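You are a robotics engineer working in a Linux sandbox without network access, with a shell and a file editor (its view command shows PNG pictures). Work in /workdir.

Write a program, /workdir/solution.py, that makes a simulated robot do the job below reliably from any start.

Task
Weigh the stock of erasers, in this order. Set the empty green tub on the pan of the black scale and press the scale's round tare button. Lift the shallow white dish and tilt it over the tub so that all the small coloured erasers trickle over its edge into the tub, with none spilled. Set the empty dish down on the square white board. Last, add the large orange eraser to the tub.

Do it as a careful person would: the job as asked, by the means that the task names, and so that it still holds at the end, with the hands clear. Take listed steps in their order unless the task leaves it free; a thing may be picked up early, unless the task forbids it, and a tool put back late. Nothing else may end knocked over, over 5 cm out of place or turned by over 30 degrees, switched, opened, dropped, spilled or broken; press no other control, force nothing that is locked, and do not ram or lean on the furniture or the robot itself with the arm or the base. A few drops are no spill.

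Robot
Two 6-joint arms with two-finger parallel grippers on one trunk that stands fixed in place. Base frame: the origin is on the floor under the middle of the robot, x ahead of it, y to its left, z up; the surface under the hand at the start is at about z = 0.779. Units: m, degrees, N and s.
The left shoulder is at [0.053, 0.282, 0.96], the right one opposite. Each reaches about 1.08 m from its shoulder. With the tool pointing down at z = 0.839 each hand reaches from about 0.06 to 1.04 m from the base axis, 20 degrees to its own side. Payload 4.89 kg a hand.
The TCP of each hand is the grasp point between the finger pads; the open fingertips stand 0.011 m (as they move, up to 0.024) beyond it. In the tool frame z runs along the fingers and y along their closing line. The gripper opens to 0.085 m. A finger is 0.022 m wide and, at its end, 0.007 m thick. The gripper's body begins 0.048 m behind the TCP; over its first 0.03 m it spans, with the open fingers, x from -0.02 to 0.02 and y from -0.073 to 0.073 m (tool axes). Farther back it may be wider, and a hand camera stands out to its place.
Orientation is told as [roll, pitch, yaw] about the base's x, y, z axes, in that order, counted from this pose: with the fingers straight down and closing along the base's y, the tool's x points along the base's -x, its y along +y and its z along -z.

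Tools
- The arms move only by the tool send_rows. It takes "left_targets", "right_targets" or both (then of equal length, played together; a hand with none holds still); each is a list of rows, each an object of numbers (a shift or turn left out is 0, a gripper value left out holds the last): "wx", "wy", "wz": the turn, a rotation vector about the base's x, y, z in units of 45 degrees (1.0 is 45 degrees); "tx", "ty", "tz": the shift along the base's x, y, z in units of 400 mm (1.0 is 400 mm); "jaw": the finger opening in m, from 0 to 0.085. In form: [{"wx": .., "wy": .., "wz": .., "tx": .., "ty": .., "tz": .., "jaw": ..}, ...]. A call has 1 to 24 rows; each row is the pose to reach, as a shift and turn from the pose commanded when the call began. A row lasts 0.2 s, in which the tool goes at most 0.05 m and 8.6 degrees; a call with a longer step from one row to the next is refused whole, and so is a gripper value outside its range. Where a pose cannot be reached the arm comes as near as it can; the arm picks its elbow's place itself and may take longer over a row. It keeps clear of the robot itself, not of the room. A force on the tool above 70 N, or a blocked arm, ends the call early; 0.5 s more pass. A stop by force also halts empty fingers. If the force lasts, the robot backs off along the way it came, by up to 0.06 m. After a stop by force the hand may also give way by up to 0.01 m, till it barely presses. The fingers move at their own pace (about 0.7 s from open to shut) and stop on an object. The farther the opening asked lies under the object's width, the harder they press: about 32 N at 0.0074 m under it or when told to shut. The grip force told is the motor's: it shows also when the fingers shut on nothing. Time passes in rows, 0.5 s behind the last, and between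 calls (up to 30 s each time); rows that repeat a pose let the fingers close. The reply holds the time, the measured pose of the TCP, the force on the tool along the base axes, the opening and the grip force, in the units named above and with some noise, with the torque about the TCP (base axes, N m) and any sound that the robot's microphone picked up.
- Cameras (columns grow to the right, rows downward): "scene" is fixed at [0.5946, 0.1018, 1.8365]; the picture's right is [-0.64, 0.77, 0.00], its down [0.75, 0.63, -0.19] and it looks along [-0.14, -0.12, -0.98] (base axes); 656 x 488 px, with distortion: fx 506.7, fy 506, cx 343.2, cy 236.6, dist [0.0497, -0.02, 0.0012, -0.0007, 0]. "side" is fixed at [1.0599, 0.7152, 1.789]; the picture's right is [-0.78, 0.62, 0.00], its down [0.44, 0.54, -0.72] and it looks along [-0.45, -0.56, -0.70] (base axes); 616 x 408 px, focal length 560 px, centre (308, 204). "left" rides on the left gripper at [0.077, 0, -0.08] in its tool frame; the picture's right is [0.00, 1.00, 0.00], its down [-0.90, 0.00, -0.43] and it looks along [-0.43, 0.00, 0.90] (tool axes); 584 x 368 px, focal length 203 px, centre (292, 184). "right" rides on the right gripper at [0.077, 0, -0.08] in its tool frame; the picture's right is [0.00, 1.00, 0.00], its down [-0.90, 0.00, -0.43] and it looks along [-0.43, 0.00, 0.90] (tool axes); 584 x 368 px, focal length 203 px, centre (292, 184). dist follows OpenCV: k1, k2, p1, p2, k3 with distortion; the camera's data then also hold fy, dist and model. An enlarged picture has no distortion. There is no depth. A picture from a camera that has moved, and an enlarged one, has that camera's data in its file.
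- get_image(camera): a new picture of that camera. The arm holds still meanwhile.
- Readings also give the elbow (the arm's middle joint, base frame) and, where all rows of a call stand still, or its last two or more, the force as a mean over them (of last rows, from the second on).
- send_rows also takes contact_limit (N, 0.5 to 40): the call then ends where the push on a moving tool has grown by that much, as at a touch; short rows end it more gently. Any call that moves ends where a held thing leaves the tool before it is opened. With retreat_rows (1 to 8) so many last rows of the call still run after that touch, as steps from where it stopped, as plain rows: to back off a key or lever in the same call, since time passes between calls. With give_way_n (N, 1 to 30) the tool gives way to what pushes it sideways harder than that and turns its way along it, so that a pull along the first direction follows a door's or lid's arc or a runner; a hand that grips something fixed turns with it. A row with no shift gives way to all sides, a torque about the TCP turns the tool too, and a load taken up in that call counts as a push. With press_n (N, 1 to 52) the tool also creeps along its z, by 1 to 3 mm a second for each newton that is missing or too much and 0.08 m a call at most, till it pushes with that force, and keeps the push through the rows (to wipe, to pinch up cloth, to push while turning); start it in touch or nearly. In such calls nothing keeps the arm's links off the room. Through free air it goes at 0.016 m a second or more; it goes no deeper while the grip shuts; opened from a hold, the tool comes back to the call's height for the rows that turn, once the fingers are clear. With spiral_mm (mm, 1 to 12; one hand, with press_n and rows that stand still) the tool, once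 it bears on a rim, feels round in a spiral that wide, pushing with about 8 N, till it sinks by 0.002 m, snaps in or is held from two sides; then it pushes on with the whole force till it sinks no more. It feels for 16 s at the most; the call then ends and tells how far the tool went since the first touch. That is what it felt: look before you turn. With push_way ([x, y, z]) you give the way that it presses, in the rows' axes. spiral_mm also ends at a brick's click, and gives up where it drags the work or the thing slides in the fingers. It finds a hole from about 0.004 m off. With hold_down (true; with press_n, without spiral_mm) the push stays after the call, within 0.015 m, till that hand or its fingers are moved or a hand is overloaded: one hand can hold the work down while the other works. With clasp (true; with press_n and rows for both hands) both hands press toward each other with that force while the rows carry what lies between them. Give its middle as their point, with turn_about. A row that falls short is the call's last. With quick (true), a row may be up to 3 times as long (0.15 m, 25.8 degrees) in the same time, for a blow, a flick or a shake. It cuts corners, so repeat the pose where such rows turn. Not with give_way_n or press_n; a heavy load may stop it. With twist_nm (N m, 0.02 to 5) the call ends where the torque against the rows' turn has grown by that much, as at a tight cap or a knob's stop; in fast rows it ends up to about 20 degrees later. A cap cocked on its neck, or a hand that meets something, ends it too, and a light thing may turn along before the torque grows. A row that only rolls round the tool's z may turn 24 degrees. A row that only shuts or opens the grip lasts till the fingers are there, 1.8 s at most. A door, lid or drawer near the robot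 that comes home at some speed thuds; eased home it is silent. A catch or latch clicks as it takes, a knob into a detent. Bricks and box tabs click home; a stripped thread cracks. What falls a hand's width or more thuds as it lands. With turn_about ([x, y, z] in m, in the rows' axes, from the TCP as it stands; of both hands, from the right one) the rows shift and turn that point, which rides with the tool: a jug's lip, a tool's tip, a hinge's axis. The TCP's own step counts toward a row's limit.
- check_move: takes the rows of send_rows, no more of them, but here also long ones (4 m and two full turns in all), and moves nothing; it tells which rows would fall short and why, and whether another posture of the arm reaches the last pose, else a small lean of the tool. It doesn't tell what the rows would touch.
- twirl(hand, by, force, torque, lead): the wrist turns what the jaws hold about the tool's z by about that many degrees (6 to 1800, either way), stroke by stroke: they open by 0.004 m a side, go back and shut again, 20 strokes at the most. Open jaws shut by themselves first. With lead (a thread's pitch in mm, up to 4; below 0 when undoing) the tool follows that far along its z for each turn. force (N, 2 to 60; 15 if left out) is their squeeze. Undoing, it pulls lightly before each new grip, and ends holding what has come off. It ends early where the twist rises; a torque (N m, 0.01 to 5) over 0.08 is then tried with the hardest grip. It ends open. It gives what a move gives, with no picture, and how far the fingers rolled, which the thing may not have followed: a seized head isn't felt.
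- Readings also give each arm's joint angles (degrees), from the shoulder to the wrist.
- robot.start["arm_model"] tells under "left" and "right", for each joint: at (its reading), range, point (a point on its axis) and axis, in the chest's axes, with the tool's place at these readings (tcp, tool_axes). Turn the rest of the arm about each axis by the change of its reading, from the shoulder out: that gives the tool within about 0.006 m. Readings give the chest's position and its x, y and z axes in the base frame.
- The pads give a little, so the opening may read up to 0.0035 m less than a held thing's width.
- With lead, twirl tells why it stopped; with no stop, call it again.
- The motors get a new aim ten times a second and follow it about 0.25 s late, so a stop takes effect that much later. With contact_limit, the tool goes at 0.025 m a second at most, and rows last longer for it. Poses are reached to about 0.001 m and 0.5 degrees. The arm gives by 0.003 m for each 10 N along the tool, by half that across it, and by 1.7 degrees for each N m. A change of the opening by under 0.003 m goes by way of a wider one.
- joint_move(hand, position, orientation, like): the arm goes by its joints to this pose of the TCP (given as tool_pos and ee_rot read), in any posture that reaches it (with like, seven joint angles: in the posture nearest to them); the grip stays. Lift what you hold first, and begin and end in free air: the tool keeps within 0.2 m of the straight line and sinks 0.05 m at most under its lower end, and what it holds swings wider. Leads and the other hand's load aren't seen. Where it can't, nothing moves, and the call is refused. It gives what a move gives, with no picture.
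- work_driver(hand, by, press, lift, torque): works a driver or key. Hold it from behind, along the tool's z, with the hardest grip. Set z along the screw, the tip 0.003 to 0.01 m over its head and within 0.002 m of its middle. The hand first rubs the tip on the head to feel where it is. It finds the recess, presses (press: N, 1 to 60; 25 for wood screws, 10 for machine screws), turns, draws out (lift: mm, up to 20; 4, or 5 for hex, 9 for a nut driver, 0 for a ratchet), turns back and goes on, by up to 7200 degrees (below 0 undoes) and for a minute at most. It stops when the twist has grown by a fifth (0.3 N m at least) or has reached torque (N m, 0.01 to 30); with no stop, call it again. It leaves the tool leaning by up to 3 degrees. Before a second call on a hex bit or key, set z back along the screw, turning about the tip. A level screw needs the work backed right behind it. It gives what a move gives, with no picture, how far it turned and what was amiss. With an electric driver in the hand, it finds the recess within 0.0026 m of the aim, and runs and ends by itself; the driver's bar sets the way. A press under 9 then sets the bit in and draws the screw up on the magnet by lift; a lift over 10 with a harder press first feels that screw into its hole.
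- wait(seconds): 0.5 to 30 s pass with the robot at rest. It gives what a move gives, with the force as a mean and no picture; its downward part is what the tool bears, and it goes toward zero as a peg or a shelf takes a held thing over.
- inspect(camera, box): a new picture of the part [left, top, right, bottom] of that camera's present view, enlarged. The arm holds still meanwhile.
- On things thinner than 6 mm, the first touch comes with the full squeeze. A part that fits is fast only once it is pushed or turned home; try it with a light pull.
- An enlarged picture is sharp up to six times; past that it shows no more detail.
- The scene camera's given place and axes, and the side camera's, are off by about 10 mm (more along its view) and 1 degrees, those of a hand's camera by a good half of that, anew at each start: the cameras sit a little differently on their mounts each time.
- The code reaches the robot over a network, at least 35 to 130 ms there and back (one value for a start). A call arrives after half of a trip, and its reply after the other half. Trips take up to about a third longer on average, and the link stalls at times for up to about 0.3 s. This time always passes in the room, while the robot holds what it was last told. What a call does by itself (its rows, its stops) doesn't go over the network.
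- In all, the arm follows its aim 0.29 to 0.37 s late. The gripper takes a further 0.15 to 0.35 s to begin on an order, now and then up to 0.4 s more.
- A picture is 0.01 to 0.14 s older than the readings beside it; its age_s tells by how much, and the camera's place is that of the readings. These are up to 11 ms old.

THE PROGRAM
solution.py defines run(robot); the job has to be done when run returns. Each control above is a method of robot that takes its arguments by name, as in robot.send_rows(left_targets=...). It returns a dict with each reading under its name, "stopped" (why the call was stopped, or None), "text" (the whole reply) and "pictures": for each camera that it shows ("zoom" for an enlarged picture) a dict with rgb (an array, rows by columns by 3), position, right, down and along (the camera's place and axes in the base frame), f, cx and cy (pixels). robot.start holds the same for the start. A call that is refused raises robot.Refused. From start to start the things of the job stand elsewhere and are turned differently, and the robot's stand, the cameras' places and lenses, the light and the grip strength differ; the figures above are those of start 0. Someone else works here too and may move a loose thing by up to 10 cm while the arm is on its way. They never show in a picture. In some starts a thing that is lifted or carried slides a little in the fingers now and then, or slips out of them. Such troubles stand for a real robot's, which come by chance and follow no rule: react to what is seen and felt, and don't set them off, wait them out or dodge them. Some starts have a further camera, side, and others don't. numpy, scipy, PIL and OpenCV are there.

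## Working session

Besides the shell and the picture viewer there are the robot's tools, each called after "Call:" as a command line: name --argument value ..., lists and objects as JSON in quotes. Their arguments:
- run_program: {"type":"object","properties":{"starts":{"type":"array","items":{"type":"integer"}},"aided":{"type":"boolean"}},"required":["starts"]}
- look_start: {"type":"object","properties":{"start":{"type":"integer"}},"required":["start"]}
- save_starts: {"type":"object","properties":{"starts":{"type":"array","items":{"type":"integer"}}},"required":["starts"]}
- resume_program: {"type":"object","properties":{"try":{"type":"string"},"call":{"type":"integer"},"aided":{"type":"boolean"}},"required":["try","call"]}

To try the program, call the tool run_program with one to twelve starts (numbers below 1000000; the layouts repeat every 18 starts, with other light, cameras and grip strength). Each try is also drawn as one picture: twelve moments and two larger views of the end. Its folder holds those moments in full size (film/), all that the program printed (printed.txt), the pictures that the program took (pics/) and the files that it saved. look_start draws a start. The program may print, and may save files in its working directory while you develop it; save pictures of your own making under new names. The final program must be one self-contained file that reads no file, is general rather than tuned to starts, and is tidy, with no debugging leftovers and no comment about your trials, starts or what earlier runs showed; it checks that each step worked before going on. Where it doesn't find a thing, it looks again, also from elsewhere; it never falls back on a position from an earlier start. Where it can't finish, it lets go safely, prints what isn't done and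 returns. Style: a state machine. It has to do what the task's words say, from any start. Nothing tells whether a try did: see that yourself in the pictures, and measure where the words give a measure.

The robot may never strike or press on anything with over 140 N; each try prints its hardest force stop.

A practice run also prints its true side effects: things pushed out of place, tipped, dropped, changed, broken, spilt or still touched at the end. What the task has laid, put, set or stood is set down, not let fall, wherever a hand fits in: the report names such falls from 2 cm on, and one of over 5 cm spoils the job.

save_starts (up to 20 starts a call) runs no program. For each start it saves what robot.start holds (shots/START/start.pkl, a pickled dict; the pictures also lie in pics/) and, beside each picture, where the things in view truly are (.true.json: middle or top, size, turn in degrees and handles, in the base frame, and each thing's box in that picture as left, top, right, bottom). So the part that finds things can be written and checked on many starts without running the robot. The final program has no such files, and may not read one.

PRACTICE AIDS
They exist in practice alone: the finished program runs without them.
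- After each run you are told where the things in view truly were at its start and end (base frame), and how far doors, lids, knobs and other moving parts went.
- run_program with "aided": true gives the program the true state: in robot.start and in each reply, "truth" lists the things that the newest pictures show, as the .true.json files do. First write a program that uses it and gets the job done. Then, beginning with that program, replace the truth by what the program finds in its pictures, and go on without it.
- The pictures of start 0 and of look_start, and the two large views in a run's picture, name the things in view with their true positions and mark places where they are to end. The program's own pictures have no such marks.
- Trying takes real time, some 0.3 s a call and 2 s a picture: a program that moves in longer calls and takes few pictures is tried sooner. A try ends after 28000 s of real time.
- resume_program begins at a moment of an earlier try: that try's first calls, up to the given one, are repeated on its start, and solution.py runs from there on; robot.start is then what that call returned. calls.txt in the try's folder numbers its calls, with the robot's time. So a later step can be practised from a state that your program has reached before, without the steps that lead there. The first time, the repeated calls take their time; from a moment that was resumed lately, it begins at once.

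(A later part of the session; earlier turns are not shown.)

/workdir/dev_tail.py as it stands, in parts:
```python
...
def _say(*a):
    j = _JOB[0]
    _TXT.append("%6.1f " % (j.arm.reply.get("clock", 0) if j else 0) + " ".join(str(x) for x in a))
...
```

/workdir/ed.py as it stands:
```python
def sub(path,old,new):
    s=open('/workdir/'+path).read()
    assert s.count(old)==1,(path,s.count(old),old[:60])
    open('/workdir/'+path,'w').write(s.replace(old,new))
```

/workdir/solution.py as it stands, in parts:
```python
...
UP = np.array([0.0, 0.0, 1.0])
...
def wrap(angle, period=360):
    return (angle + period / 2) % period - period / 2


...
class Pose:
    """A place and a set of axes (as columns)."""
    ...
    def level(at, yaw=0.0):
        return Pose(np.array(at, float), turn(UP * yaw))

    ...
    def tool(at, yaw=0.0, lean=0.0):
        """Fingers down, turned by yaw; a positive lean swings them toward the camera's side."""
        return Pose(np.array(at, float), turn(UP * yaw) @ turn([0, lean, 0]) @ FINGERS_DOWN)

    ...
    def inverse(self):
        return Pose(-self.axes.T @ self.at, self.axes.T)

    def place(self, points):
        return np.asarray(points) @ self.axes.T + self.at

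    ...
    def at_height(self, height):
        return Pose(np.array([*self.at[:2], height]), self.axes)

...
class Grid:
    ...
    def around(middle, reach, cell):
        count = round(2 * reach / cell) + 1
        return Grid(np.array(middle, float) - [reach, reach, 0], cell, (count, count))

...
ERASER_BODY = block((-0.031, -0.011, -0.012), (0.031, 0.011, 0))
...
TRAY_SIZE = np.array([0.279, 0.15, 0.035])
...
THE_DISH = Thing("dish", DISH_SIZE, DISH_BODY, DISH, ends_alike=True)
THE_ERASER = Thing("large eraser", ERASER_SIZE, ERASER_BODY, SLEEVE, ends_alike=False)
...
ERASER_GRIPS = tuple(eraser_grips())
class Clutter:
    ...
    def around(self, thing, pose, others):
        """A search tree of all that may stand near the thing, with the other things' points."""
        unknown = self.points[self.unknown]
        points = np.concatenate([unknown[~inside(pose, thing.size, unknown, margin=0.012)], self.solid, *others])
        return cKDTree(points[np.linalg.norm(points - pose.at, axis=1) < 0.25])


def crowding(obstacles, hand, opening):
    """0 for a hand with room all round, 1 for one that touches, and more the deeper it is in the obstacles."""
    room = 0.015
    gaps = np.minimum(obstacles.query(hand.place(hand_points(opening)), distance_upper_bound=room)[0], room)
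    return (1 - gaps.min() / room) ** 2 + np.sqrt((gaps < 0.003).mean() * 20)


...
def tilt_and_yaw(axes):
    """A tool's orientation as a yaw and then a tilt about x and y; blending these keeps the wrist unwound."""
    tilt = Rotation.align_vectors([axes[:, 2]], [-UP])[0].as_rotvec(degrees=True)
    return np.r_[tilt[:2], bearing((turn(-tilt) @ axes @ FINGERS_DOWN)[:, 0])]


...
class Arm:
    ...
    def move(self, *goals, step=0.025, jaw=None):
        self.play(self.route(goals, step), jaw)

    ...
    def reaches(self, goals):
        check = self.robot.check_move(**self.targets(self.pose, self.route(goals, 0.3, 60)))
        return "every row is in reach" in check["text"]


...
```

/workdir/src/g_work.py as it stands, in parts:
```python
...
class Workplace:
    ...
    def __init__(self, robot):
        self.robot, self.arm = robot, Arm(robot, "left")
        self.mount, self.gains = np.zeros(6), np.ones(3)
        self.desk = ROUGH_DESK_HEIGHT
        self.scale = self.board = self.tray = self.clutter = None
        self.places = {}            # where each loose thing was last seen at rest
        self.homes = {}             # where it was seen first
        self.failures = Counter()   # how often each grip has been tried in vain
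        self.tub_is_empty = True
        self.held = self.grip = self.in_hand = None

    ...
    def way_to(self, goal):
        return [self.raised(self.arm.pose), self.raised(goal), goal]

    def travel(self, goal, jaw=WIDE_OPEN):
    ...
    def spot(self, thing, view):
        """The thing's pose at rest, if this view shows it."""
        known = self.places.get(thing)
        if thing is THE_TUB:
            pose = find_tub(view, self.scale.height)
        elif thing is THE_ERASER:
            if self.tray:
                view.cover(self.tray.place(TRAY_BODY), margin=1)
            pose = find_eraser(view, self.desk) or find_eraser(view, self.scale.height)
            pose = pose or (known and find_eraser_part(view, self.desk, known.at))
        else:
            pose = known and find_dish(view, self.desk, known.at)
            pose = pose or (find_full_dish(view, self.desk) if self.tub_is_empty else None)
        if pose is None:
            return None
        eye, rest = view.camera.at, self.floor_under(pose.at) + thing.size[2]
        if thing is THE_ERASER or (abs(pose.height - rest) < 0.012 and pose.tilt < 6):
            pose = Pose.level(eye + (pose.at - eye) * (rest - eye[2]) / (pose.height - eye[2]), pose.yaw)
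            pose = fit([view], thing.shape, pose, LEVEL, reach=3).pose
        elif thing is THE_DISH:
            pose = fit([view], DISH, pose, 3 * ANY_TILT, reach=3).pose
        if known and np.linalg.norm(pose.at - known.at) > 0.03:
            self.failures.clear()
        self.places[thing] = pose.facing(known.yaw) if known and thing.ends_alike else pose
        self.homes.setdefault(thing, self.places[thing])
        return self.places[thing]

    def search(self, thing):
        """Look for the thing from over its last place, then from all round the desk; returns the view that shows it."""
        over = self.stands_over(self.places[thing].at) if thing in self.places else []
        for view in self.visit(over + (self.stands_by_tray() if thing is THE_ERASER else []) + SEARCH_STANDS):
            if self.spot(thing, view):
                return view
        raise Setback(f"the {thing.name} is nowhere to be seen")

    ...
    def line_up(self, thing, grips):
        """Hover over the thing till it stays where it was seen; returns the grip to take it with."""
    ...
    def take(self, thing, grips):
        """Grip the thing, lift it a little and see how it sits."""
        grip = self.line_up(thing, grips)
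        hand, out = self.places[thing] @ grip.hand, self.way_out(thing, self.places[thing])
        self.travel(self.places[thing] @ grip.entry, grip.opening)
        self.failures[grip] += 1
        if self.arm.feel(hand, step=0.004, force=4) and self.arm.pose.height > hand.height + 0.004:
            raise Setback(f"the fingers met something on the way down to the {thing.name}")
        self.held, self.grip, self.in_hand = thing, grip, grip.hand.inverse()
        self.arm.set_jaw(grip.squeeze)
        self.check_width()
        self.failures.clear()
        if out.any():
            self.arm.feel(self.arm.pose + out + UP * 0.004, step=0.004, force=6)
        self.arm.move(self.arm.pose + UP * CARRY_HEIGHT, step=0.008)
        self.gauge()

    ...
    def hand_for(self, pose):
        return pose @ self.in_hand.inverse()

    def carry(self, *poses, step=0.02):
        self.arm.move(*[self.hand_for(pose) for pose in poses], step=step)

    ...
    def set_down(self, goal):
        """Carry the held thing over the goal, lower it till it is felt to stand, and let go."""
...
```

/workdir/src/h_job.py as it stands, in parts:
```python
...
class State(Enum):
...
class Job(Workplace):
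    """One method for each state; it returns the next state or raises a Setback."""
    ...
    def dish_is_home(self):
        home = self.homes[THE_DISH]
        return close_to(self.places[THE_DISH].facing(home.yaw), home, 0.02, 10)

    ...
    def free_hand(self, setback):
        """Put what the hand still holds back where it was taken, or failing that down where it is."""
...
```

```bash
cd /workdir && python - <<'E'
from ed import sub
sub('src/g_work.py','''        self.homes.setdefault(thing, self.places[thing])
        return self.places[thing]
''','''        return self.places[thing]
''')
sub('src/g_work.py','''        grip = self.line_up(thing, grips)
''','''        grip = self.line_up(thing, grips)
        self.homes.setdefault(thing, self.places[thing])
''')
sub('src/g_work.py','''# where it was seen first''','''# where it stood when the hand first came for it''')
sub('src/h_job.py','''        home = self.homes[THE_DISH]
''','''        home = self.homes.get(THE_DISH, self.places[THE_DISH])
''')
E
cat > dev_eraser.py <<'E'

# shove the eraser toward the tray and fetch it again (development only)
def _truth(name):
    return next(((t["centre"], t.get("yaw")) for l in reversed(_LOG) for t in l["truth"] if t["name"] == name), None)
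def _fetch(self):
    for attempt in range(3):
        try:
            self.search(THE_ERASER); _say("## lies", _truth("eraser"), "tray", _truth("pencil tray"))
            self.take(THE_ERASER, ERASER_GRIPS); _say("## got", attempt, _truth("eraser"), "tray", _truth("pencil tray")); return True
        except Setback as s:
            _say("## fail", s, _truth("eraser")); self.free_hand(s)
def _scenarios(self):
    self.tag = "add_eraser"; self.tub_is_empty = False
    rng = np.random.default_rng(int(abs(self.mount[0]) * 1e7)); out = self.tray.axes[:, 0]
    for k in range(_COUNT):
        if not _fetch(self): break
        obstacles = self.clutter.around(THE_ERASER, self.held_pose, [])
        self.carry(self.held_pose + UP * 0.09)
        for _ in range(200):
            goal = Pose.level(self.tray.place([TRAY_SIZE[0] / 2 + rng.uniform(0.05, 0.09), rng.uniform(-0.07, 0.05), 0]), rng.uniform(-180, 180)).at_height(self.desk + 0.012)
            hand = self.hand_for(goal)
            if abs(tilt_and_yaw(hand.axes)[2] + 20) < 110 and crowding(obstacles, hand, self.grip.opening) < 0.2 and self.arm.reaches([hand + UP * 0.1, hand]): break
        else: break
        self.set_down(goal)
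        extent = (goal.place(ERASER_BODY) - goal.at) @ out
        tip = Pose.tool(goal.at + out * (extent.max() + 0.03), wrap(self.tray.yaw + 180), -20).at_height(self.desk + 0.029)
        end = tip + out * (TRAY_SIZE[0] / 2 + 0.02 + rng.uniform(0.008, 0.026) - self.tray.inverse().place(tip.at)[0])
        if self.arm.reaches(self.way_to(tip + UP * 0.07) + [tip, end]):
            self.travel(tip + UP * 0.07, 0.0); self.arm.move(tip, step=0.015); self.arm.move(end, step=0.006); self.arm.move(end + out * 0.02, end + out * 0.02 + UP * 0.08)
    else:
        _fetch(self)
    return State.DONE
Job.tare = _scenarios
_COUNT = 7
E
./build.sh && cat dev_eraser.py >> solution.py && python -c "
from solution import *
for g in ERASER_GRIPS[:18:2]: print(np.round(g.hand.at*1000,1),np.round(tilt_and_yaw(g.hand.axes)),round(g.cost,1))"
```

```text
1467 solution.py
[-5.4  0.  16.5] [  0. -20.   0.] 0.0
[-5.4 -2.6 19.6] [ 10. -20.  -2.] 3.0
[-1.4  2.7 18.1] [-10.  -5.   0.] 3.5
[ 2.7  0.  15.7] [ 0. 10.  0.] 1.0
[ 2.7 -2.7 18.8] [10. 10.  1.] 4.0
[ -0.  -12.3  10.9] [20. -0. 90.] 5.0
[-0.  -0.8  9.1] [ 5. -0. 90.] 2.5
[0.  8.2 9.1] [ 5. -0. 90.] 5.5
[-0.  -7.3  9.9] [-10.   0.  90.] 6.0
```

Call:
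run_program --starts '[234,402]' --aided true

```text
start 234: the program ran to its end; ended at 474 s after 261 calls; force stops 0; side effects: none; picture: runs/021_start234/film.png
truly, at the start (base frame, m): small parts tub middle [0.512, -0.168, 0.812], turned 53.0 degrees; kitchen scale pan top [0.658, 0.18, 0.778], turned -90.0 degrees; kitchen scale tare button middle [0.554, 0.125, 0.779], slid to -0.0 (shut 0.0, open 0.002); eraser dish middle [0.42, 0.18, 0.77], turned -90.0 degrees; small block eraser middle [0.408, 0.2, 0.768], turned -90.0 degrees; small block eraser middle [0.408, 0.16, 0.768], turned -90.0 degrees; small block eraser middle [0.434, 0.2, 0.768], turned -90.0 degrees; small block eraser middle [0.434, 0.16, 0.768], turned -90.0 degrees; square work board middle [0.611, -0.101, 0.782], turned -89.0 degrees; eraser middle [0.797, 0.152, 0.766], turned -51.0 degrees; sticky note middle [0.6, -0.102, 0.785], turned -84.0 degrees; sharpened pencil middle [0.559, -0.055, 0.789], turned -174.0 degrees; shavings bin middle [0.41, 0.403, 0.859], turned -96.0 degrees; electric pencil sharpener middle [0.423, 0.391, 0.84], turned -96.0 degrees; steel ruler middle [0.403, -0.071, 0.78], turned -90.0 degrees; sharpened pencil middle [0.556, -0.034, 0.789], turned -176.0 degrees
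truly, at the end (base frame, m): small parts tub middle [0.663, 0.18, 0.805], turned 81.0 degrees; kitchen scale pan top [0.658, 0.18, 0.778], turned -90.0 degrees; kitchen scale tare button middle [0.554, 0.125, 0.779], slid to -0.0 (shut 0.0, open 0.002); eraser dish middle [0.42, 0.18, 0.77], turned -90.0 degrees; small block eraser middle [0.408, 0.2, 0.768], turned -90.0 degrees; small block eraser middle [0.408, 0.16, 0.768], turned -90.0 degrees; small block eraser middle [0.434, 0.2, 0.768], turned -90.0 degrees; small block eraser middle [0.434, 0.16, 0.768], turned -90.0 degrees; square work board middle [0.611, -0.101, 0.782], turned -89.0 degrees; eraser middle [0.884, 0.106, 0.766], turned -168.0 degrees; sharpened pencil middle [0.837, 0.043, 0.82], turned -172.0 degrees; sharpened pencil middle [0.837, -0.024, 0.82], turned -172.0 degrees; unsharpened pencil middle [0.842, -0.055, 0.82], turned -172.0 degrees; pencil tray middle [0.839, -0.066, 0.802], turned -89.0 degrees; unsharpened pencil middle [0.846, -0.086, 0.82], turned -172.0 degrees; wooden stop block middle [0.914, 0.329, 0.768], turned -97.0 degrees
truly, parts that move: kitchen scale tare button slides from 0 (shut) to 2 (open) mm: -0 at the start, -0 to -0 on the way, -0 at the end; clamp lever turns from -3 (shut) to 75 (open) degrees: -0.5 at the start, -0.5 to -0.5 on the way, -0.5 at the end
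Not done: tare the scale; pour the small erasers into the tub; set the dish on the board; add the large eraser

start 402: the program ran to its end; ended at 560 s after 313 calls; force stops 0; side effects: tray pencil was pushed out of place; tray pencil was pushed out of place; picture: runs/021_start402/film.png
truly, at the start (base frame, m): small parts tub middle [0.722, -0.171, 0.812], turned -10.0 degrees; kitchen scale pan top [0.708, 0.18, 0.778], turned -90.0 degrees; kitchen scale tare button middle [0.604, 0.125, 0.779], slid to -0.0 (shut 0.0, open 0.002); eraser dish middle [0.47, 0.18, 0.77], turned -90.0 degrees; small block eraser middle [0.458, 0.2, 0.768], turned -90.0 degrees; small block eraser middle [0.458, 0.16, 0.768], turned -90.0 degrees; small block eraser middle [0.484, 0.2, 0.768], turned -90.0 degrees; small block eraser middle [0.484, 0.16, 0.768], turned -90.0 degrees; square work board middle [0.662, -0.101, 0.782], turned -89.0 degrees; eraser middle [0.898, 0.275, 0.766], turned -97.0 degrees; shavings bin middle [0.46, 0.403, 0.859], turned -96.0 degrees; electric pencil sharpener middle [0.473, 0.391, 0.84], turned -96.0 degrees; sticky note middle [0.65, -0.102, 0.785], turned -84.0 degrees; sharpened pencil middle [0.609, -0.055, 0.789], turned -174.0 degrees; steel ruler middle [0.453, -0.071, 0.78], turned -90.0 degrees; sharpened pencil middle [0.606, -0.034, 0.789], turned -176.0 degrees
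truly, at the end (base frame, m): small parts tub middle [0.708, 0.18, 0.805], turned 76.0 degrees; kitchen scale pan top [0.708, 0.18, 0.778], turned -90.0 degrees; kitchen scale tare button middle [0.604, 0.125, 0.779], slid to -0.0 (shut 0.0, open 0.002); eraser dish middle [0.47, 0.18, 0.77], turned -90.0 degrees; small block eraser middle [0.458, 0.2, 0.768], turned -90.0 degrees; small block eraser middle [0.458, 0.16, 0.768], turned -90.0 degrees; small block eraser middle [0.484, 0.2, 0.768], turned -90.0 degrees; small block eraser middle [0.484, 0.16, 0.768], turned -90.0 degrees; square work board middle [0.661, -0.101, 0.782], turned -89.0 degrees; eraser middle [0.859, 0.096, 0.766], turned -179.0 degrees; sharpened pencil middle [0.894, 0.019, 0.823], turned -173.0 degrees; sharpened pencil middle [0.892, -0.036, 0.82], turned -173.0 degrees; unsharpened pencil middle [0.896, -0.066, 0.82], turned -173.0 degrees; pencil tray middle [0.893, -0.078, 0.802], turned -90.0 degrees; kitchen scale middle [0.69, 0.18, 0.769], turned -90.0 degrees; unsharpened pencil middle [0.9, -0.097, 0.82], turned -173.0 degrees
truly, parts that move: kitchen scale tare button slides from 0 (shut) to 2 (open) mm: -0 at the start, -0 to -0 on the way, -0 at the end; clamp lever turns from -3 (shut) to 75 (open) degrees: -0.5 at the start, -0.5 to -0.5 on the way, -0.5 at the end
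Not done: tare the scale; pour the small erasers into the tub; set the dish on the board; add the large eraser
```

```bash
cd /workdir && cat > er.sh <<'E'
#!/bin/bash
grep -E "##|choose_grip \('large|stop|Traceback|Error" runs/$1/log.txt | sed -n '/##/,$p' | grep -v "stop.*\], \[0.[0-9]*, 0.1[3-9][0-9]*, 0.7[78]" | sed -e "s/['(),]//g" -e 's/stopped in row [0-9]* left hand: the force on the tool changed by as much*/touch/' -e 's/choose_grip large eraser 36/grip/' -e 's/  */ /g' -e 's/ 0.766\]/]/; s/ 0.802\] -[0-9.]*/]/' | cut -c1-110
E
chmod +x er.sh; ./er.sh 021_start234; echo; ./er.sh 021_start402
```

```text
 68.7 ## lies [0.797 0.152] -51.0 tray [0.839 -0.054]
 68.7 grip 3 [-4.0 -3.0 -51.0]
 83.9 ## got 0 [0.796 0.153 0.787] -51.0 tray [0.839 -0.054]
 93.1 stop touch [] [0.8386 0.1561 0.7863] [-1.2 0.0 -0.4]
 121.8 ## lies [0.861 0.111] 46.0 tray [0.839 -0.054]
 121.8 grip 20 [-21.0 7.0 -134.0]
 142.4 ## got 0 [0.861 0.13 0.79] 47.0 tray [0.839 -0.054]
 151.1 stop touch [] [0.836 0.1613 0.7913] [-0.9 0.2 0.5]
 194.2 ## lies [0.835 0.081] 90.0 tray [0.839 -0.054]
 194.2 grip 18 [-20.0 -0.0 -90.0]
 214.0 ## got 0 [0.835 0.13 0.791] 90.0 tray [0.839 -0.066]
 225.0 stop touch [] [0.8961 0.1749 0.7871] [0.2 -0.6 1.2]
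 252.6 ## lies [0.908 0.097] -166.0 tray [0.839 -0.066]
 252.6 grip 10 [-19.0 -5.0 -74.0]
 271.9 ## got 0 [0.907 0.117 0.79] -166.0 tray [0.839 -0.066]
 279.7 stop touch [] [0.8953 0.1573 0.7832] [-0.3 0.3 1.5]
 286.0 ## fail the large eraser is nowhere to be seen [0.891 0.155 0.788] 144.0
 295.9 ## lies [0.89 0.15] 144.0 tray [0.839 -0.066]
 295.9 grip 18 [-11.0 -16.0 -35.0]
 310.8 ## got 1 [0.89 0.149 0.786] 145.0 tray [0.839 -0.066]
 318.6 stop touch [] [0.803 0.171 0.7864] [-0.6 0.2 1.3]
 344.7 ## lies [0.807 0.111] -179.0 tray [0.839 -0.066]
 344.7 grip 9 [-20.0 -0.0 -89.0]
 361.2 ## got 0 [0.809 0.111 0.786] -180.0 tray [0.839 -0.066]
 368.4 stop touch [] [0.8563 0.1433 0.7856] [0.0 -0.6 1.6]
 392.6 ## lies [0.856 0.102] -179.0 tray [0.839 -0.066]
 392.6 grip 10 [-20.0 -0.0 -89.0]
 411.5 ## got 0 [0.855 0.109 0.792] -179.0 tray [0.839 -0.066]
 419.1 stop touch [] [0.8662 0.1582 0.7845] [0.1 0.4 0.8]
 444.6 ## lies [0.884 0.099] -168.0 tray [0.839 -0.066]
 444.6 grip 10 [-20.0 -4.0 -79.0]
 463.3 ## got 0 [0.886 0.115 0.789] -168.0 tray [0.839 -0.066]
 466.7 stop touch [] [0.8824 0.1138 0.7846] [0.6 0.5 0.9]

 110.5 ## lies [0.898 0.275] -97.0 tray [0.889 -0.053]
 110.5 grip 10 [-3.0 -20.0 -8.0]
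 126.3 ## got 0 [0.898 0.276 0.787] -97.0 tray [0.889 -0.053]
 133.6 stop touch [] [0.8929 0.1766 0.7832] [0.6 0.1 0.0]
 159.2 ## lies [0.925 0.112] -127.0 tray [0.889 -0.053]
 159.2 grip 7 [-14.0 -2.0 53.0]
 165.3 grip 25 [-14.0 -2.0 52.0]
 181.0 grip 23 [-10.0 -5.0 -127.0]
 197.5 ## got 0 [0.926 0.112 0.787] -127.0 tray [0.889 -0.054 0.806] -89.0
 209.0 stop touch [] [0.8628 0.1607 0.7879] [-0.2 0.6 0.4]
 235.5 ## lies [0.898 0.133] 53.0 tray [0.89 -0.058]
 235.5 grip 7 [-14.0 -2.0 52.0]
 252.2 ## got 0 [0.897 0.133 0.787] 52.0 tray [0.89 -0.058]
 258.6 stop touch [] [0.9153 0.1587 0.7903] [-0.5 -0.1 0.9]
 286.3 ## lies [0.929 0.107] 34.0 tray [0.89 -0.058]
 286.3 grip 28 [-17.0 -11.0 -56.0]
 304.2 ## got 0 [0.927 0.122 0.789] 34.0 tray [0.893 -0.062]
 311.4 stop touch [] [0.8687 0.1766 0.788] [-0.5 0.2 0.5]
 338.0 ## lies [0.861 0.087] 56.0 tray [0.893 -0.062]
 338.0 grip 19 [-20.0 -11.0 -34.0]
 354.0 grip 20 [-22.0 3.0 -125.0]
 389.3 ## got 0 [0.862 0.127 0.79] 54.0 tray [0.893 -0.078]
 400.3 stop touch [] [0.8699 0.1702 0.7909] [0.3 0.0 1.1]
 426.6 ## lies [0.873 0.089] -180.0 tray [0.893 -0.078]
 426.6 grip 10 [-20.0 0.0 -91.0]
 447.6 ## got 0 [0.872 0.108 0.79] -180.0 tray [0.893 -0.078]
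 454.2 stop touch [] [0.8806 0.1506 0.7849] [0.0 -0.6 -0.1]
 482.5 ## lies [0.878 0.101] -179.0 tray [0.893 -0.078]
 482.5 grip 10 [-20.0 -0.0 -89.0]
 499.6 ## got 0 [0.876 0.108 0.79] -179.0 tray [0.893 -0.078]
 506.7 stop touch [] [0.8655 0.1592 0.7847] [-0.9 0.6 -0.2]
 530.7 ## lies [0.859 0.093] -179.0 tray [0.893 -0.078]
 530.7 grip 10 [-20.0 0.0 -90.0]
 550.0 ## got 0 [0.857 0.107 0.789] -179.0 tray [0.893 -0.078]
 553.3 stop touch [] [0.8597 0.1081 0.7831] [1.3 0.2 0.1]
```

```bash
cd /workdir && ls && cat build.sh && wc -l src/*.py && awk 'length>120' src/*.py | head
```

```text
build.sh
built.py
cal004.pkl
dev.py
dev_drop.py
dev_eraser.py
dev_resume.py
dev_tail.py
e1.py
e2.py
ed.py
er.sh
kin.py
lg.sh
look.npy
mont.py
pics
proto.py
runs
shots
solution.py
src
src_v1
src_v2
src_v3
start0
t_board.py
t_bright.py
t_cal.py
t_cam.py
t_clut.py
t_clut2.py
t_col.py
t_crop.py
t_dim.py
t_dish.py
t_empty.py
t_er.py
t_feat.py
t_find.py
t_geo.py
t_held.py
t_in.py
t_look.py
t_mc.py
t_mc2.py
t_mos.py
t_moves.py
t_p.py
t_show.py
t_sl.py
t_tray.py
t_wb.py
t_x.py
tab.py
v
#!/bin/bash
cd /workdir; cat src/*.py > solution.py; [ "$1" = final ] || cat dev_tail.py >> solution.py; python -c "import solution" && wc -l solution.py
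  152 src/a_head.py
  153 src/b_view.py
  107 src/c_fit.py
  212 src/d_things.py
  125 src/e_plan.py
   79 src/f_arm.py
  243 src/g_work.py
  335 src/h_job.py
 1406 total
```

```bash
cd /workdir && cat src/a_head.py src/b_view.py src/c_fit.py
```

```text
"""Weigh the stock of erasers: tub on the scale, tare, pour the dish, put it away, add the large eraser.

The left arm does the work and sees with its hand camera; the right arm stays out of the way.
Lengths are in metres and angles in degrees, in the base frame unless a name says otherwise.
"""
from collections import Counter
from dataclasses import dataclass
from enum import Enum, auto
from functools import partial
from itertools import chain, product
from typing import Callable

import cv2
import numpy as np
from scipy import ndimage
from scipy.optimize import least_squares
from scipy.spatial import cKDTree
from scipy.spatial.transform import Rotation

UP = np.array([0.0, 0.0, 1.0])
FINGERS_DOWN = np.diag([-1.0, 1.0, -1.0])


# ---------------------------------------------------------------- geometry

def turn(vector):
    """The rotation matrix of a rotation vector."""
    return Rotation.from_rotvec(vector, degrees=True).as_matrix()


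def turn_between(start, end):
    return Rotation.from_matrix(end @ start.T).as_rotvec(degrees=True)


def heading(angle):
    return np.array([np.cos(np.radians(angle)), np.sin(np.radians(angle)), 0.0])


def bearing(vector):
    return np.degrees(np.arctan2(vector[1], vector[0]))


def wrap(angle, period=360):
    return (angle + period / 2) % period - period / 2


@dataclass(frozen=True)
class Pose:
    """A place and a set of axes (as columns)."""
    at: np.ndarray
    axes: np.ndarray

    @staticmethod
    def level(at, yaw=0.0):
        return Pose(np.array(at, float), turn(UP * yaw))

    @staticmethod
    def tool(at, yaw=0.0, lean=0.0):
        """Fingers down, turned by yaw; a positive lean swings them toward the camera's side."""
        return Pose(np.array(at, float), turn(UP * yaw) @ turn([0, lean, 0]) @ FINGERS_DOWN)

    def __matmul__(self, other):
        return Pose(self.at + self.axes @ other.at, self.axes @ other.axes)

    def __add__(self, shift):
        return Pose(self.at + shift, self.axes)

    def inverse(self):
        return Pose(-self.axes.T @ self.at, self.axes.T)

    def place(self, points):
        return np.asarray(points) @ self.axes.T + self.at

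    def nudged(self, step):
        """Shifted by step[:3] and turned by step[3:], both in its own axes."""
        return self @ Pose(np.array(step[:3], float), turn(step[3:]))

    def at_height(self, height):
        return Pose(np.array([*self.at[:2], height]), self.axes)

    def facing(self, yaw):
        """Turned end for end, if that brings its x nearer to this heading."""
        return self if abs(wrap(self.yaw - yaw)) <= 90 else self.nudged([0, 0, 0, 0, 0, 180])

    @property
    def height(self):
        return self.at[2]

    @property
    def yaw(self):
        return bearing(self.axes[:, 0])

    @property
    def tilt(self):
        return np.degrees(np.arccos(np.clip(self.axes[2, 2], -1, 1)))


def close_to(pose, other, shift, angle):
    return np.linalg.norm(pose.at - other.at) < shift and np.linalg.norm(turn_between(pose.axes, other.axes)) < angle


def outline(length, width, radius, middle=(0, 0, 0), spacing=0.004):
    """Points and outward normals along a rounded rectangle whose length lies along x."""
    points, normals = [], []
    for quarter in range(4):
        out, on = heading(90 * quarter), heading(90 * quarter + 90)
        reach, half = (length / 2, width / 2) if quarter % 2 == 0 else (width / 2, length / 2)
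        for along in np.linspace(radius - half, half - radius, max(2, round(2 * half / spacing))):
            points.append(out * reach + on * along)
            normals.append(out)
        for angle in (22.5, 45, 67.5):
            normals.append(heading(90 * quarter + angle))
            points.append(out * (reach - radius) + on * (half - radius) + normals[-1] * radius)
    return np.array(points) + middle, np.array(normals)


def block(low, high):
    return np.array(list(product(*zip(low, high))), float)


def filled(size, spacing=0.003):
    """Points all through a box whose origin is in the middle of its top."""
    steps = [np.linspace(-side / 2, side / 2, round(side / spacing) + 1) for side in size]
    return np.stack(np.meshgrid(*steps), -1).reshape(-1, 3) - UP * size[2] / 2


def fingertip(opening):
    """How far the fingertips stand beyond the TCP: they swing on an arc as they shut."""
    link = 0.057
    return 0.024 - link + np.sqrt(link ** 2 - (opening / 2 - 0.005) ** 2)


def gripper_parts(opening):
    """The corners of convex pieces that together cover the gripper, in the tool frame."""
    tip, gap = fingertip(opening), opening / 2
    pad = block((-0.011, gap, tip - 0.038), (0.011, gap + 0.008, tip))
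    joint = np.r_[block((-0.014, gap, tip - 0.038), (0.014, gap + 0.012, tip - 0.033)),
                  block((-0.02, gap, tip - 0.058), (0.02, gap + 0.031, tip - 0.046))]
    link = np.r_[joint[8:], block((-0.02, 0.005, -0.095), (0.02, 0.07, -0.08))]
    finger = [pad, joint, link]
    palm = block((-0.034, -0.04, -0.14), (0.034, 0.04, -0.062))
    return finger + [part * [1, -1, 1] for part in finger] + [palm]


def hand_points(opening):
    """Points all over the gripper and its camera, in the tool frame."""
    camera = block((0.034, -0.018, -0.11), (0.1, 0.018, -0.072))
    plug = block((-0.055, -0.018, -0.15), (-0.034, 0.018, -0.11))
    shares = np.linspace(0, 0.5, 5)[:, None, None, None]
    points = [(part[:, None] * shares + part * (1 - shares)).reshape(-1, 3)
              for part in gripper_parts(opening) + [camera, plug]]
    return np.unique(np.round(np.concatenate(points) / 0.003), axis=0) * 0.003


# ---------------------------------------------------------------- pictures

@dataclass(frozen=True)
class Grid:
    """A patch of a level plane, cut into cells: rows run along x and columns along y."""
    corner: np.ndarray
    cell: float
    shape: tuple

    @staticmethod
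    def around(middle, reach, cell):
        count = round(2 * reach / cell) + 1
        return Grid(np.array(middle, float) - [reach, reach, 0], cell, (count, count))

    def point(self, rows, columns):
        return self.corner + np.stack([rows, columns, np.zeros_like(rows)], -1) * self.cell

    def points(self):
        return self.point(*np.indices(self.shape))

    def read(self, values, points, outside):
        index = np.moveaxis((points - self.corner)[..., :2] / self.cell, -1, 0)
        return ndimage.map_coordinates(values, index, order=1, cval=outside)


class View:
    """A picture with its camera, and which of its pixels the gripper leaves open."""

    def __init__(self, picture, tool, opening, correction=np.zeros(6), gains=np.ones(3)):
        self.rgb = np.minimum(picture["rgb"] * gains / 255, 1).astype(np.float32)
        red, green, blue = cv2.split(self.rgb)
        self.hue, self.saturation, self.value = cv2.split(cv2.cvtColor(self.rgb, cv2.COLOR_RGB2HSV))
        self.channels = {"light": np.log(blue + 0.05),
                         "white": np.log((blue + 0.05) / (green + 0.05)),
                         "brown": np.clip(red - 1.5 * blue, -0.1, 0.15),
                         "orange": red - green,
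                         "green": np.minimum(np.minimum(green - red, 2 * (green - blue)), 0.1)}
        axes = np.column_stack([picture["right"], picture["down"], picture["along"]])
        self.nominal = Pose(np.array(picture["position"], float), Rotation.from_matrix(axes).as_matrix())
        self.camera = self.nominal.nudged(correction)
        self.focus = np.array([picture["f"], picture.get("fy", picture["f"])], float)
        self.centre = np.array([picture["cx"], picture["cy"]], float) - 0.5
        self.lens = np.array(picture.get("dist", np.zeros(5)), float)
        self.open = np.zeros(self.rgb.shape[:2], np.float32)
        self.open[2:-2, 2:-2] = 1
        for part in gripper_parts(opening):
            self.cover(tool.place(part))

    def project(self, points):
        local = (np.asarray(points) - self.camera.at) @ self.camera.axes
        flat = np.clip(local[..., :2] / np.maximum(local[..., 2:], 1e-4), -8, 8)
        if self.lens.any():
            k1, k2, p1, p2, k3 = self.lens
            square = np.minimum((flat ** 2).sum(-1, keepdims=True), 1.0)
            skew = np.array([p2, p1])
            flat = (flat * (1 + square * (k1 + square * (k2 + square * k3)) + 2 * (flat @ skew)[..., None])
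                    + square * skew)
        return flat * self.focus + self.centre

    def sample(self, image, points):
        pixels = self.project(points).astype(np.float32)
        return cv2.remap(image, pixels, None, cv2.INTER_LINEAR, borderMode=cv2.BORDER_CONSTANT)

    def mean(self, image, points):
        """The image's mean over those of the points that are in view."""
        return self.sample(image * self.open, points[None]).sum() / max(self.sample(self.open, points[None]).sum(), 1)

    def tinted(self, hue, spread, saturation, value):
        """The pixels of about this hue that are at least so saturated and so light."""
        return (np.abs(wrap(self.hue - hue)) < spread) & (self.saturation > saturation) & (self.value > value)

    def pale(self):
        """1 where an open pixel is as light and colourless as the desk, the board or the dish, else 0."""
        return self.open * ((self.saturation < 0.34) & (self.value > 0.4 * np.percentile(self.value, 95)))

    def colourless(self):
        """1 where an open pixel is black, grey or white, else 0."""
        return self.open * ((self.saturation - 0.3) * self.value < 0.03)

    def shadow(self, points, margin=0):
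        """The pixels within the convex outline of these points."""
        mask = np.zeros(self.open.shape, np.uint8)
        hull = cv2.convexHull(np.round(self.project(points)).astype(np.int32))
        cv2.fillConvexPoly(mask, hull, 1)
        if margin:
            cv2.polylines(mask, [hull], True, 1, 2 * margin + 1)
        return mask > 0

    def cover(self, points, margin=5):
        self.open[self.shadow(points, margin)] = 0


def detail(image, reach):
    """How much lighter each pixel is than its surroundings."""
    return cv2.GaussianBlur(image, (0, 0), 1) - cv2.GaussianBlur(image, (0, 0), reach)


def white_balance(views):
    """The gains for red, green and blue that give the pale things of the room their usual tone."""
    usual = np.array([1.075, 1.0, 0.835])
    pale = np.concatenate([view.rgb[(view.open > 0) & (view.saturation < 0.45) & (view.value < 0.98)
                                    & (view.value > 0.5 * np.percentile(view.value, 95))] for view in views])
    gains = usual / np.median(pale / pale[:, 1:2], 0)
    return gains / gains.min()


def mount_correction(views, middle):
    """The hand camera's true seat on the gripper, from marks seen in several hand poses.

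    Returns the step from the given camera pose to the true one, and how many marks agree with it.
    """
    grid = Grid.around(middle, 0.33, 0.0012)
    plane = grid.points()
    maps, seen = [], []
    for view in views:
        light = np.log(view.sample(view.rgb.mean(2), plane) + 0.03)
        maps.append(np.clip(128 + 130 * detail(light, 8), 0, 255).astype(np.uint8))
        seen.append(ndimage.minimum_filter(view.sample(view.open, plane), 21))
    marks = cv2.goodFeaturesToTrack(maps[0], 400, 0.02, 7, mask=(seen[0] > 0.5).astype(np.uint8), blockSize=7)
    if marks is None:
        return np.zeros(6), 0
    sights, good = [], []
    for view, picture, visible in zip(views, maps, seen):
        there, ok, _ = cv2.calcOpticalFlowPyrLK(maps[0], picture, marks, None, winSize=(15, 15), maxLevel=3)
        back, _, _ = cv2.calcOpticalFlowPyrLK(picture, maps[0], there, None, winSize=(15, 15), maxLevel=3)
        points = grid.point(there[:, 0, 1], there[:, 0, 0])
        good.append((ok[:, 0] > 0) & (np.abs(back - marks).max((1, 2)) < 0.5) & (grid.read(visible, points, 0) > 0.5))
        sight = (points - view.camera.at) @ view.camera.axes
        sights.append(sight / np.linalg.norm(sight, axis=1, keepdims=True))
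    keep = np.sum(good, 0) >= 3
    sights, good = np.array(sights)[:, keep], np.array(good)[:, keep]
    if keep.sum() < 12:
        return np.zeros(6), 0

    def misses(step, weights):
        cameras = [view.nominal.nudged(step) for view in views]
        rays = np.array([sight @ camera.axes.T for sight, camera in zip(sights, cameras)])
        eyes = np.array([camera.at for camera in cameras])[:, None]
        across = (np.eye(3) - rays[..., None] * rays[..., None, :]) * weights[..., None, None]
        spots = np.linalg.solve(across.sum(0) + 1e-9 * np.eye(3), (across @ eyes[..., None]).sum(0))[..., 0]
        return np.cross(rays, spots - eyes) / np.linalg.norm(spots - eyes, axis=-1, keepdims=True)

    spread = np.array([0.005] * 3 + [0.6] * 3)
    step, weights = np.zeros(6), good.astype(float)
    for tolerance in (0.02, 0.008, 0.004, 0.002, 0.002):
        def residuals(step):
            return np.r_[(misses(step, weights) * np.sqrt(weights)[..., None]).ravel() / 0.002, step / spread]
        step = least_squares(residuals, step, x_scale=spread).x
        miss = np.linalg.norm(misses(step, weights), axis=-1)
        weights = good / (1 + (miss / tolerance) ** 2) ** 2
    return step, int((np.sum(good & (miss < 0.004), 0) >= 3).sum())


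# ---------------------------------------------------------------- fitting shapes to pictures

LEVEL = np.array([0.05, 0.05, 0, 0, 0, 30.0])
ANY_HEIGHT = np.array([0.05, 0.05, 0.01, 0, 0, 30.0])
ANY_TILT = np.array([0.05, 0.05, 0.02, 15, 15, 30.0])
SLIGHTLY = np.array([0.001, 0.001, 0.001, 0, 0, 1.0])


@dataclass(frozen=True)
class Shape:
    """How a thing shows in one channel: lines(eye) gives points and directions, the brighter side on their left."""
    channel: str
    contrast: float
    lines: Callable
    ridge: bool = False


@dataclass(frozen=True)
class Match:
    pose: Pose
    seen: float      # the share of the shape's lines that is in view
    agree: float     # the share of those that the picture bears out


def ring(edge, drop, eye):
    """The lines round a light slab: along its top, or drop lower where the eye sees that side."""
    points, normals = edge
    side_shows = (normals * (eye - points)).sum(1) > 0
    return points - np.outer(side_shows * drop, UP), np.cross(UP, normals)


def silhouette(corners, eye):
    """The outline of a convex body as seen from the eye."""
    sights = (corners - eye) @ Rotation.align_vectors([corners.mean(0) - eye], [UP])[0].as_matrix()
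    flat = sights[:, :2] / np.maximum(sights[:, 2:], 1e-4)
    loop = corners[cv2.convexHull(flat.astype(np.float32), clockwise=True, returnPoints=False)[:, 0]]
    sides = np.roll(loop, -1, 0) - loop
    ends = np.cumsum(np.linalg.norm(sides, axis=1))
    stations = (np.arange(100) + 0.5) / 100 * ends[-1]
    side = np.searchsorted(ends, stations)
    along = sides[side] / np.linalg.norm(sides[side], axis=1, keepdims=True)
    return loop[side] + sides[side] - along * (ends[side] - stations)[:, None], along


def trace(view, shape, pose, reach):
    """Search up to reach pixels across each line of the shape for the edge in the picture."""
    eye = pose.inverse().place(view.camera.at)
    points, along = shape.lines(eye)
    across = np.cross(along, points - eye)
    across /= np.linalg.norm(across, axis=1, keepdims=True)
    pixel = np.linalg.norm(points - eye, axis=1) / view.focus[0]
    offsets = np.linspace(-1, 1, 65) * (reach + 4)
    probes = pose.place(points[:, None] + (across * pixel[:, None])[:, None] * offsets[:, None])
    blur = max(1.0, reach / 10) / (offsets[1] - offsets[0])
    order, gain = (2, -blur ** 2) if shape.ridge else (1, blur)
    profile = view.sample(view.channels[shape.channel], probes)
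    response = ndimage.gaussian_filter1d(profile, blur, 1, order, mode="nearest") * gain
    free = ndimage.minimum_filter1d(view.sample(view.open, probes), int(4 * blur) | 1, 1) > 0.9
    best = np.argmax(response * free * np.exp(-0.5 * (offsets / reach) ** 2), 1)
    found = (response * free)[np.arange(len(points)), best] > shape.contrast
    return np.column_stack([points, across, pixel, offsets[best], found, free[:, 32]])


def fit(views, shape, pose, freedom=LEVEL, reach=12):
    """Pull the pose onto the shape's lines in the pictures; freedom says how far it may go each way."""
    for span in np.geomspace(reach, 2, 7).tolist() + [2, 2]:
        rows = np.concatenate([trace(view, shape, pose, span) for view in views])
        points, across, (pixel, offset, found, free) = rows[:, :3], rows[:, 3:6], rows[:, 6:].T
        effect = np.c_[across, np.radians(np.cross(points, across))] * freedom / pixel[:, None]
        step = np.zeros(6)
        for tolerance in (span, span / 2, span / 3):
            weights = found * free / (1 + ((effect @ step - offset) / tolerance) ** 2) ** 2
            step = np.linalg.solve(effect.T * weights @ effect + np.eye(6) * span ** 2, effect.T * weights @ offset)
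        pose = pose.nudged(step * freedom)
    close = np.abs(effect @ step - offset) < np.maximum(1.5, 0.0015 / pixel)
    return Match(pose, free.mean(), (found * free * close).sum() / max(free.sum(), 1))


def best_fit(views, shape, guesses, freedom=LEVEL, reach=12, seen=0.5, agree=0.7):
    """The pose that the pictures bear out best among the guesses, or None if they bear out none."""
    matches = [fit(views, shape, guess, freedom, reach) for guess in guesses]
    matches = [match for match in matches if match.seen >= seen and match.agree >= agree]
    return max(matches, key=lambda match: match.agree).pose if matches else None


def sweep(grid, values, points, weights, turns, count=4):
    """The level poses at which the weighted points gather the most from a map, best first."""
    reach = int(np.linalg.norm(points[:, :2], axis=1).max() / grid.cell) + 1
    scores = []
    for yaw in turns:
        kernel = np.zeros((2 * reach + 1,) * 2, np.float32)
        cells = np.round(points @ turn(UP * yaw).T / grid.cell).astype(int) + reach
        np.add.at(kernel, (cells[:, 0], cells[:, 1]), weights)
        scores.append(cv2.filter2D(values, -1, kernel, borderType=cv2.BORDER_CONSTANT))
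    scores = np.array(scores)
    peaks = np.argwhere(scores == ndimage.maximum_filter(scores, 7, mode=("wrap", "nearest", "nearest")))
    peaks = peaks[np.argsort(-scores[tuple(peaks.T)])[:count]]
    return [Pose.level(grid.point(row, column), turns[index]) for index, row, column in peaks]


def blobs(grid, mask, smallest, largest):
    """The middles of the mask's patches whose area lies between the two sizes, largest first."""
    _, _, stats, middles = cv2.connectedComponentsWithStats(mask.astype(np.uint8))
    areas, middles = stats[1:, cv2.CC_STAT_AREA] * grid.cell ** 2, middles[1:, ::-1]
    return [grid.point(*middles[index]) for index in np.argsort(-areas) if smallest <= areas[index] <= largest]
```

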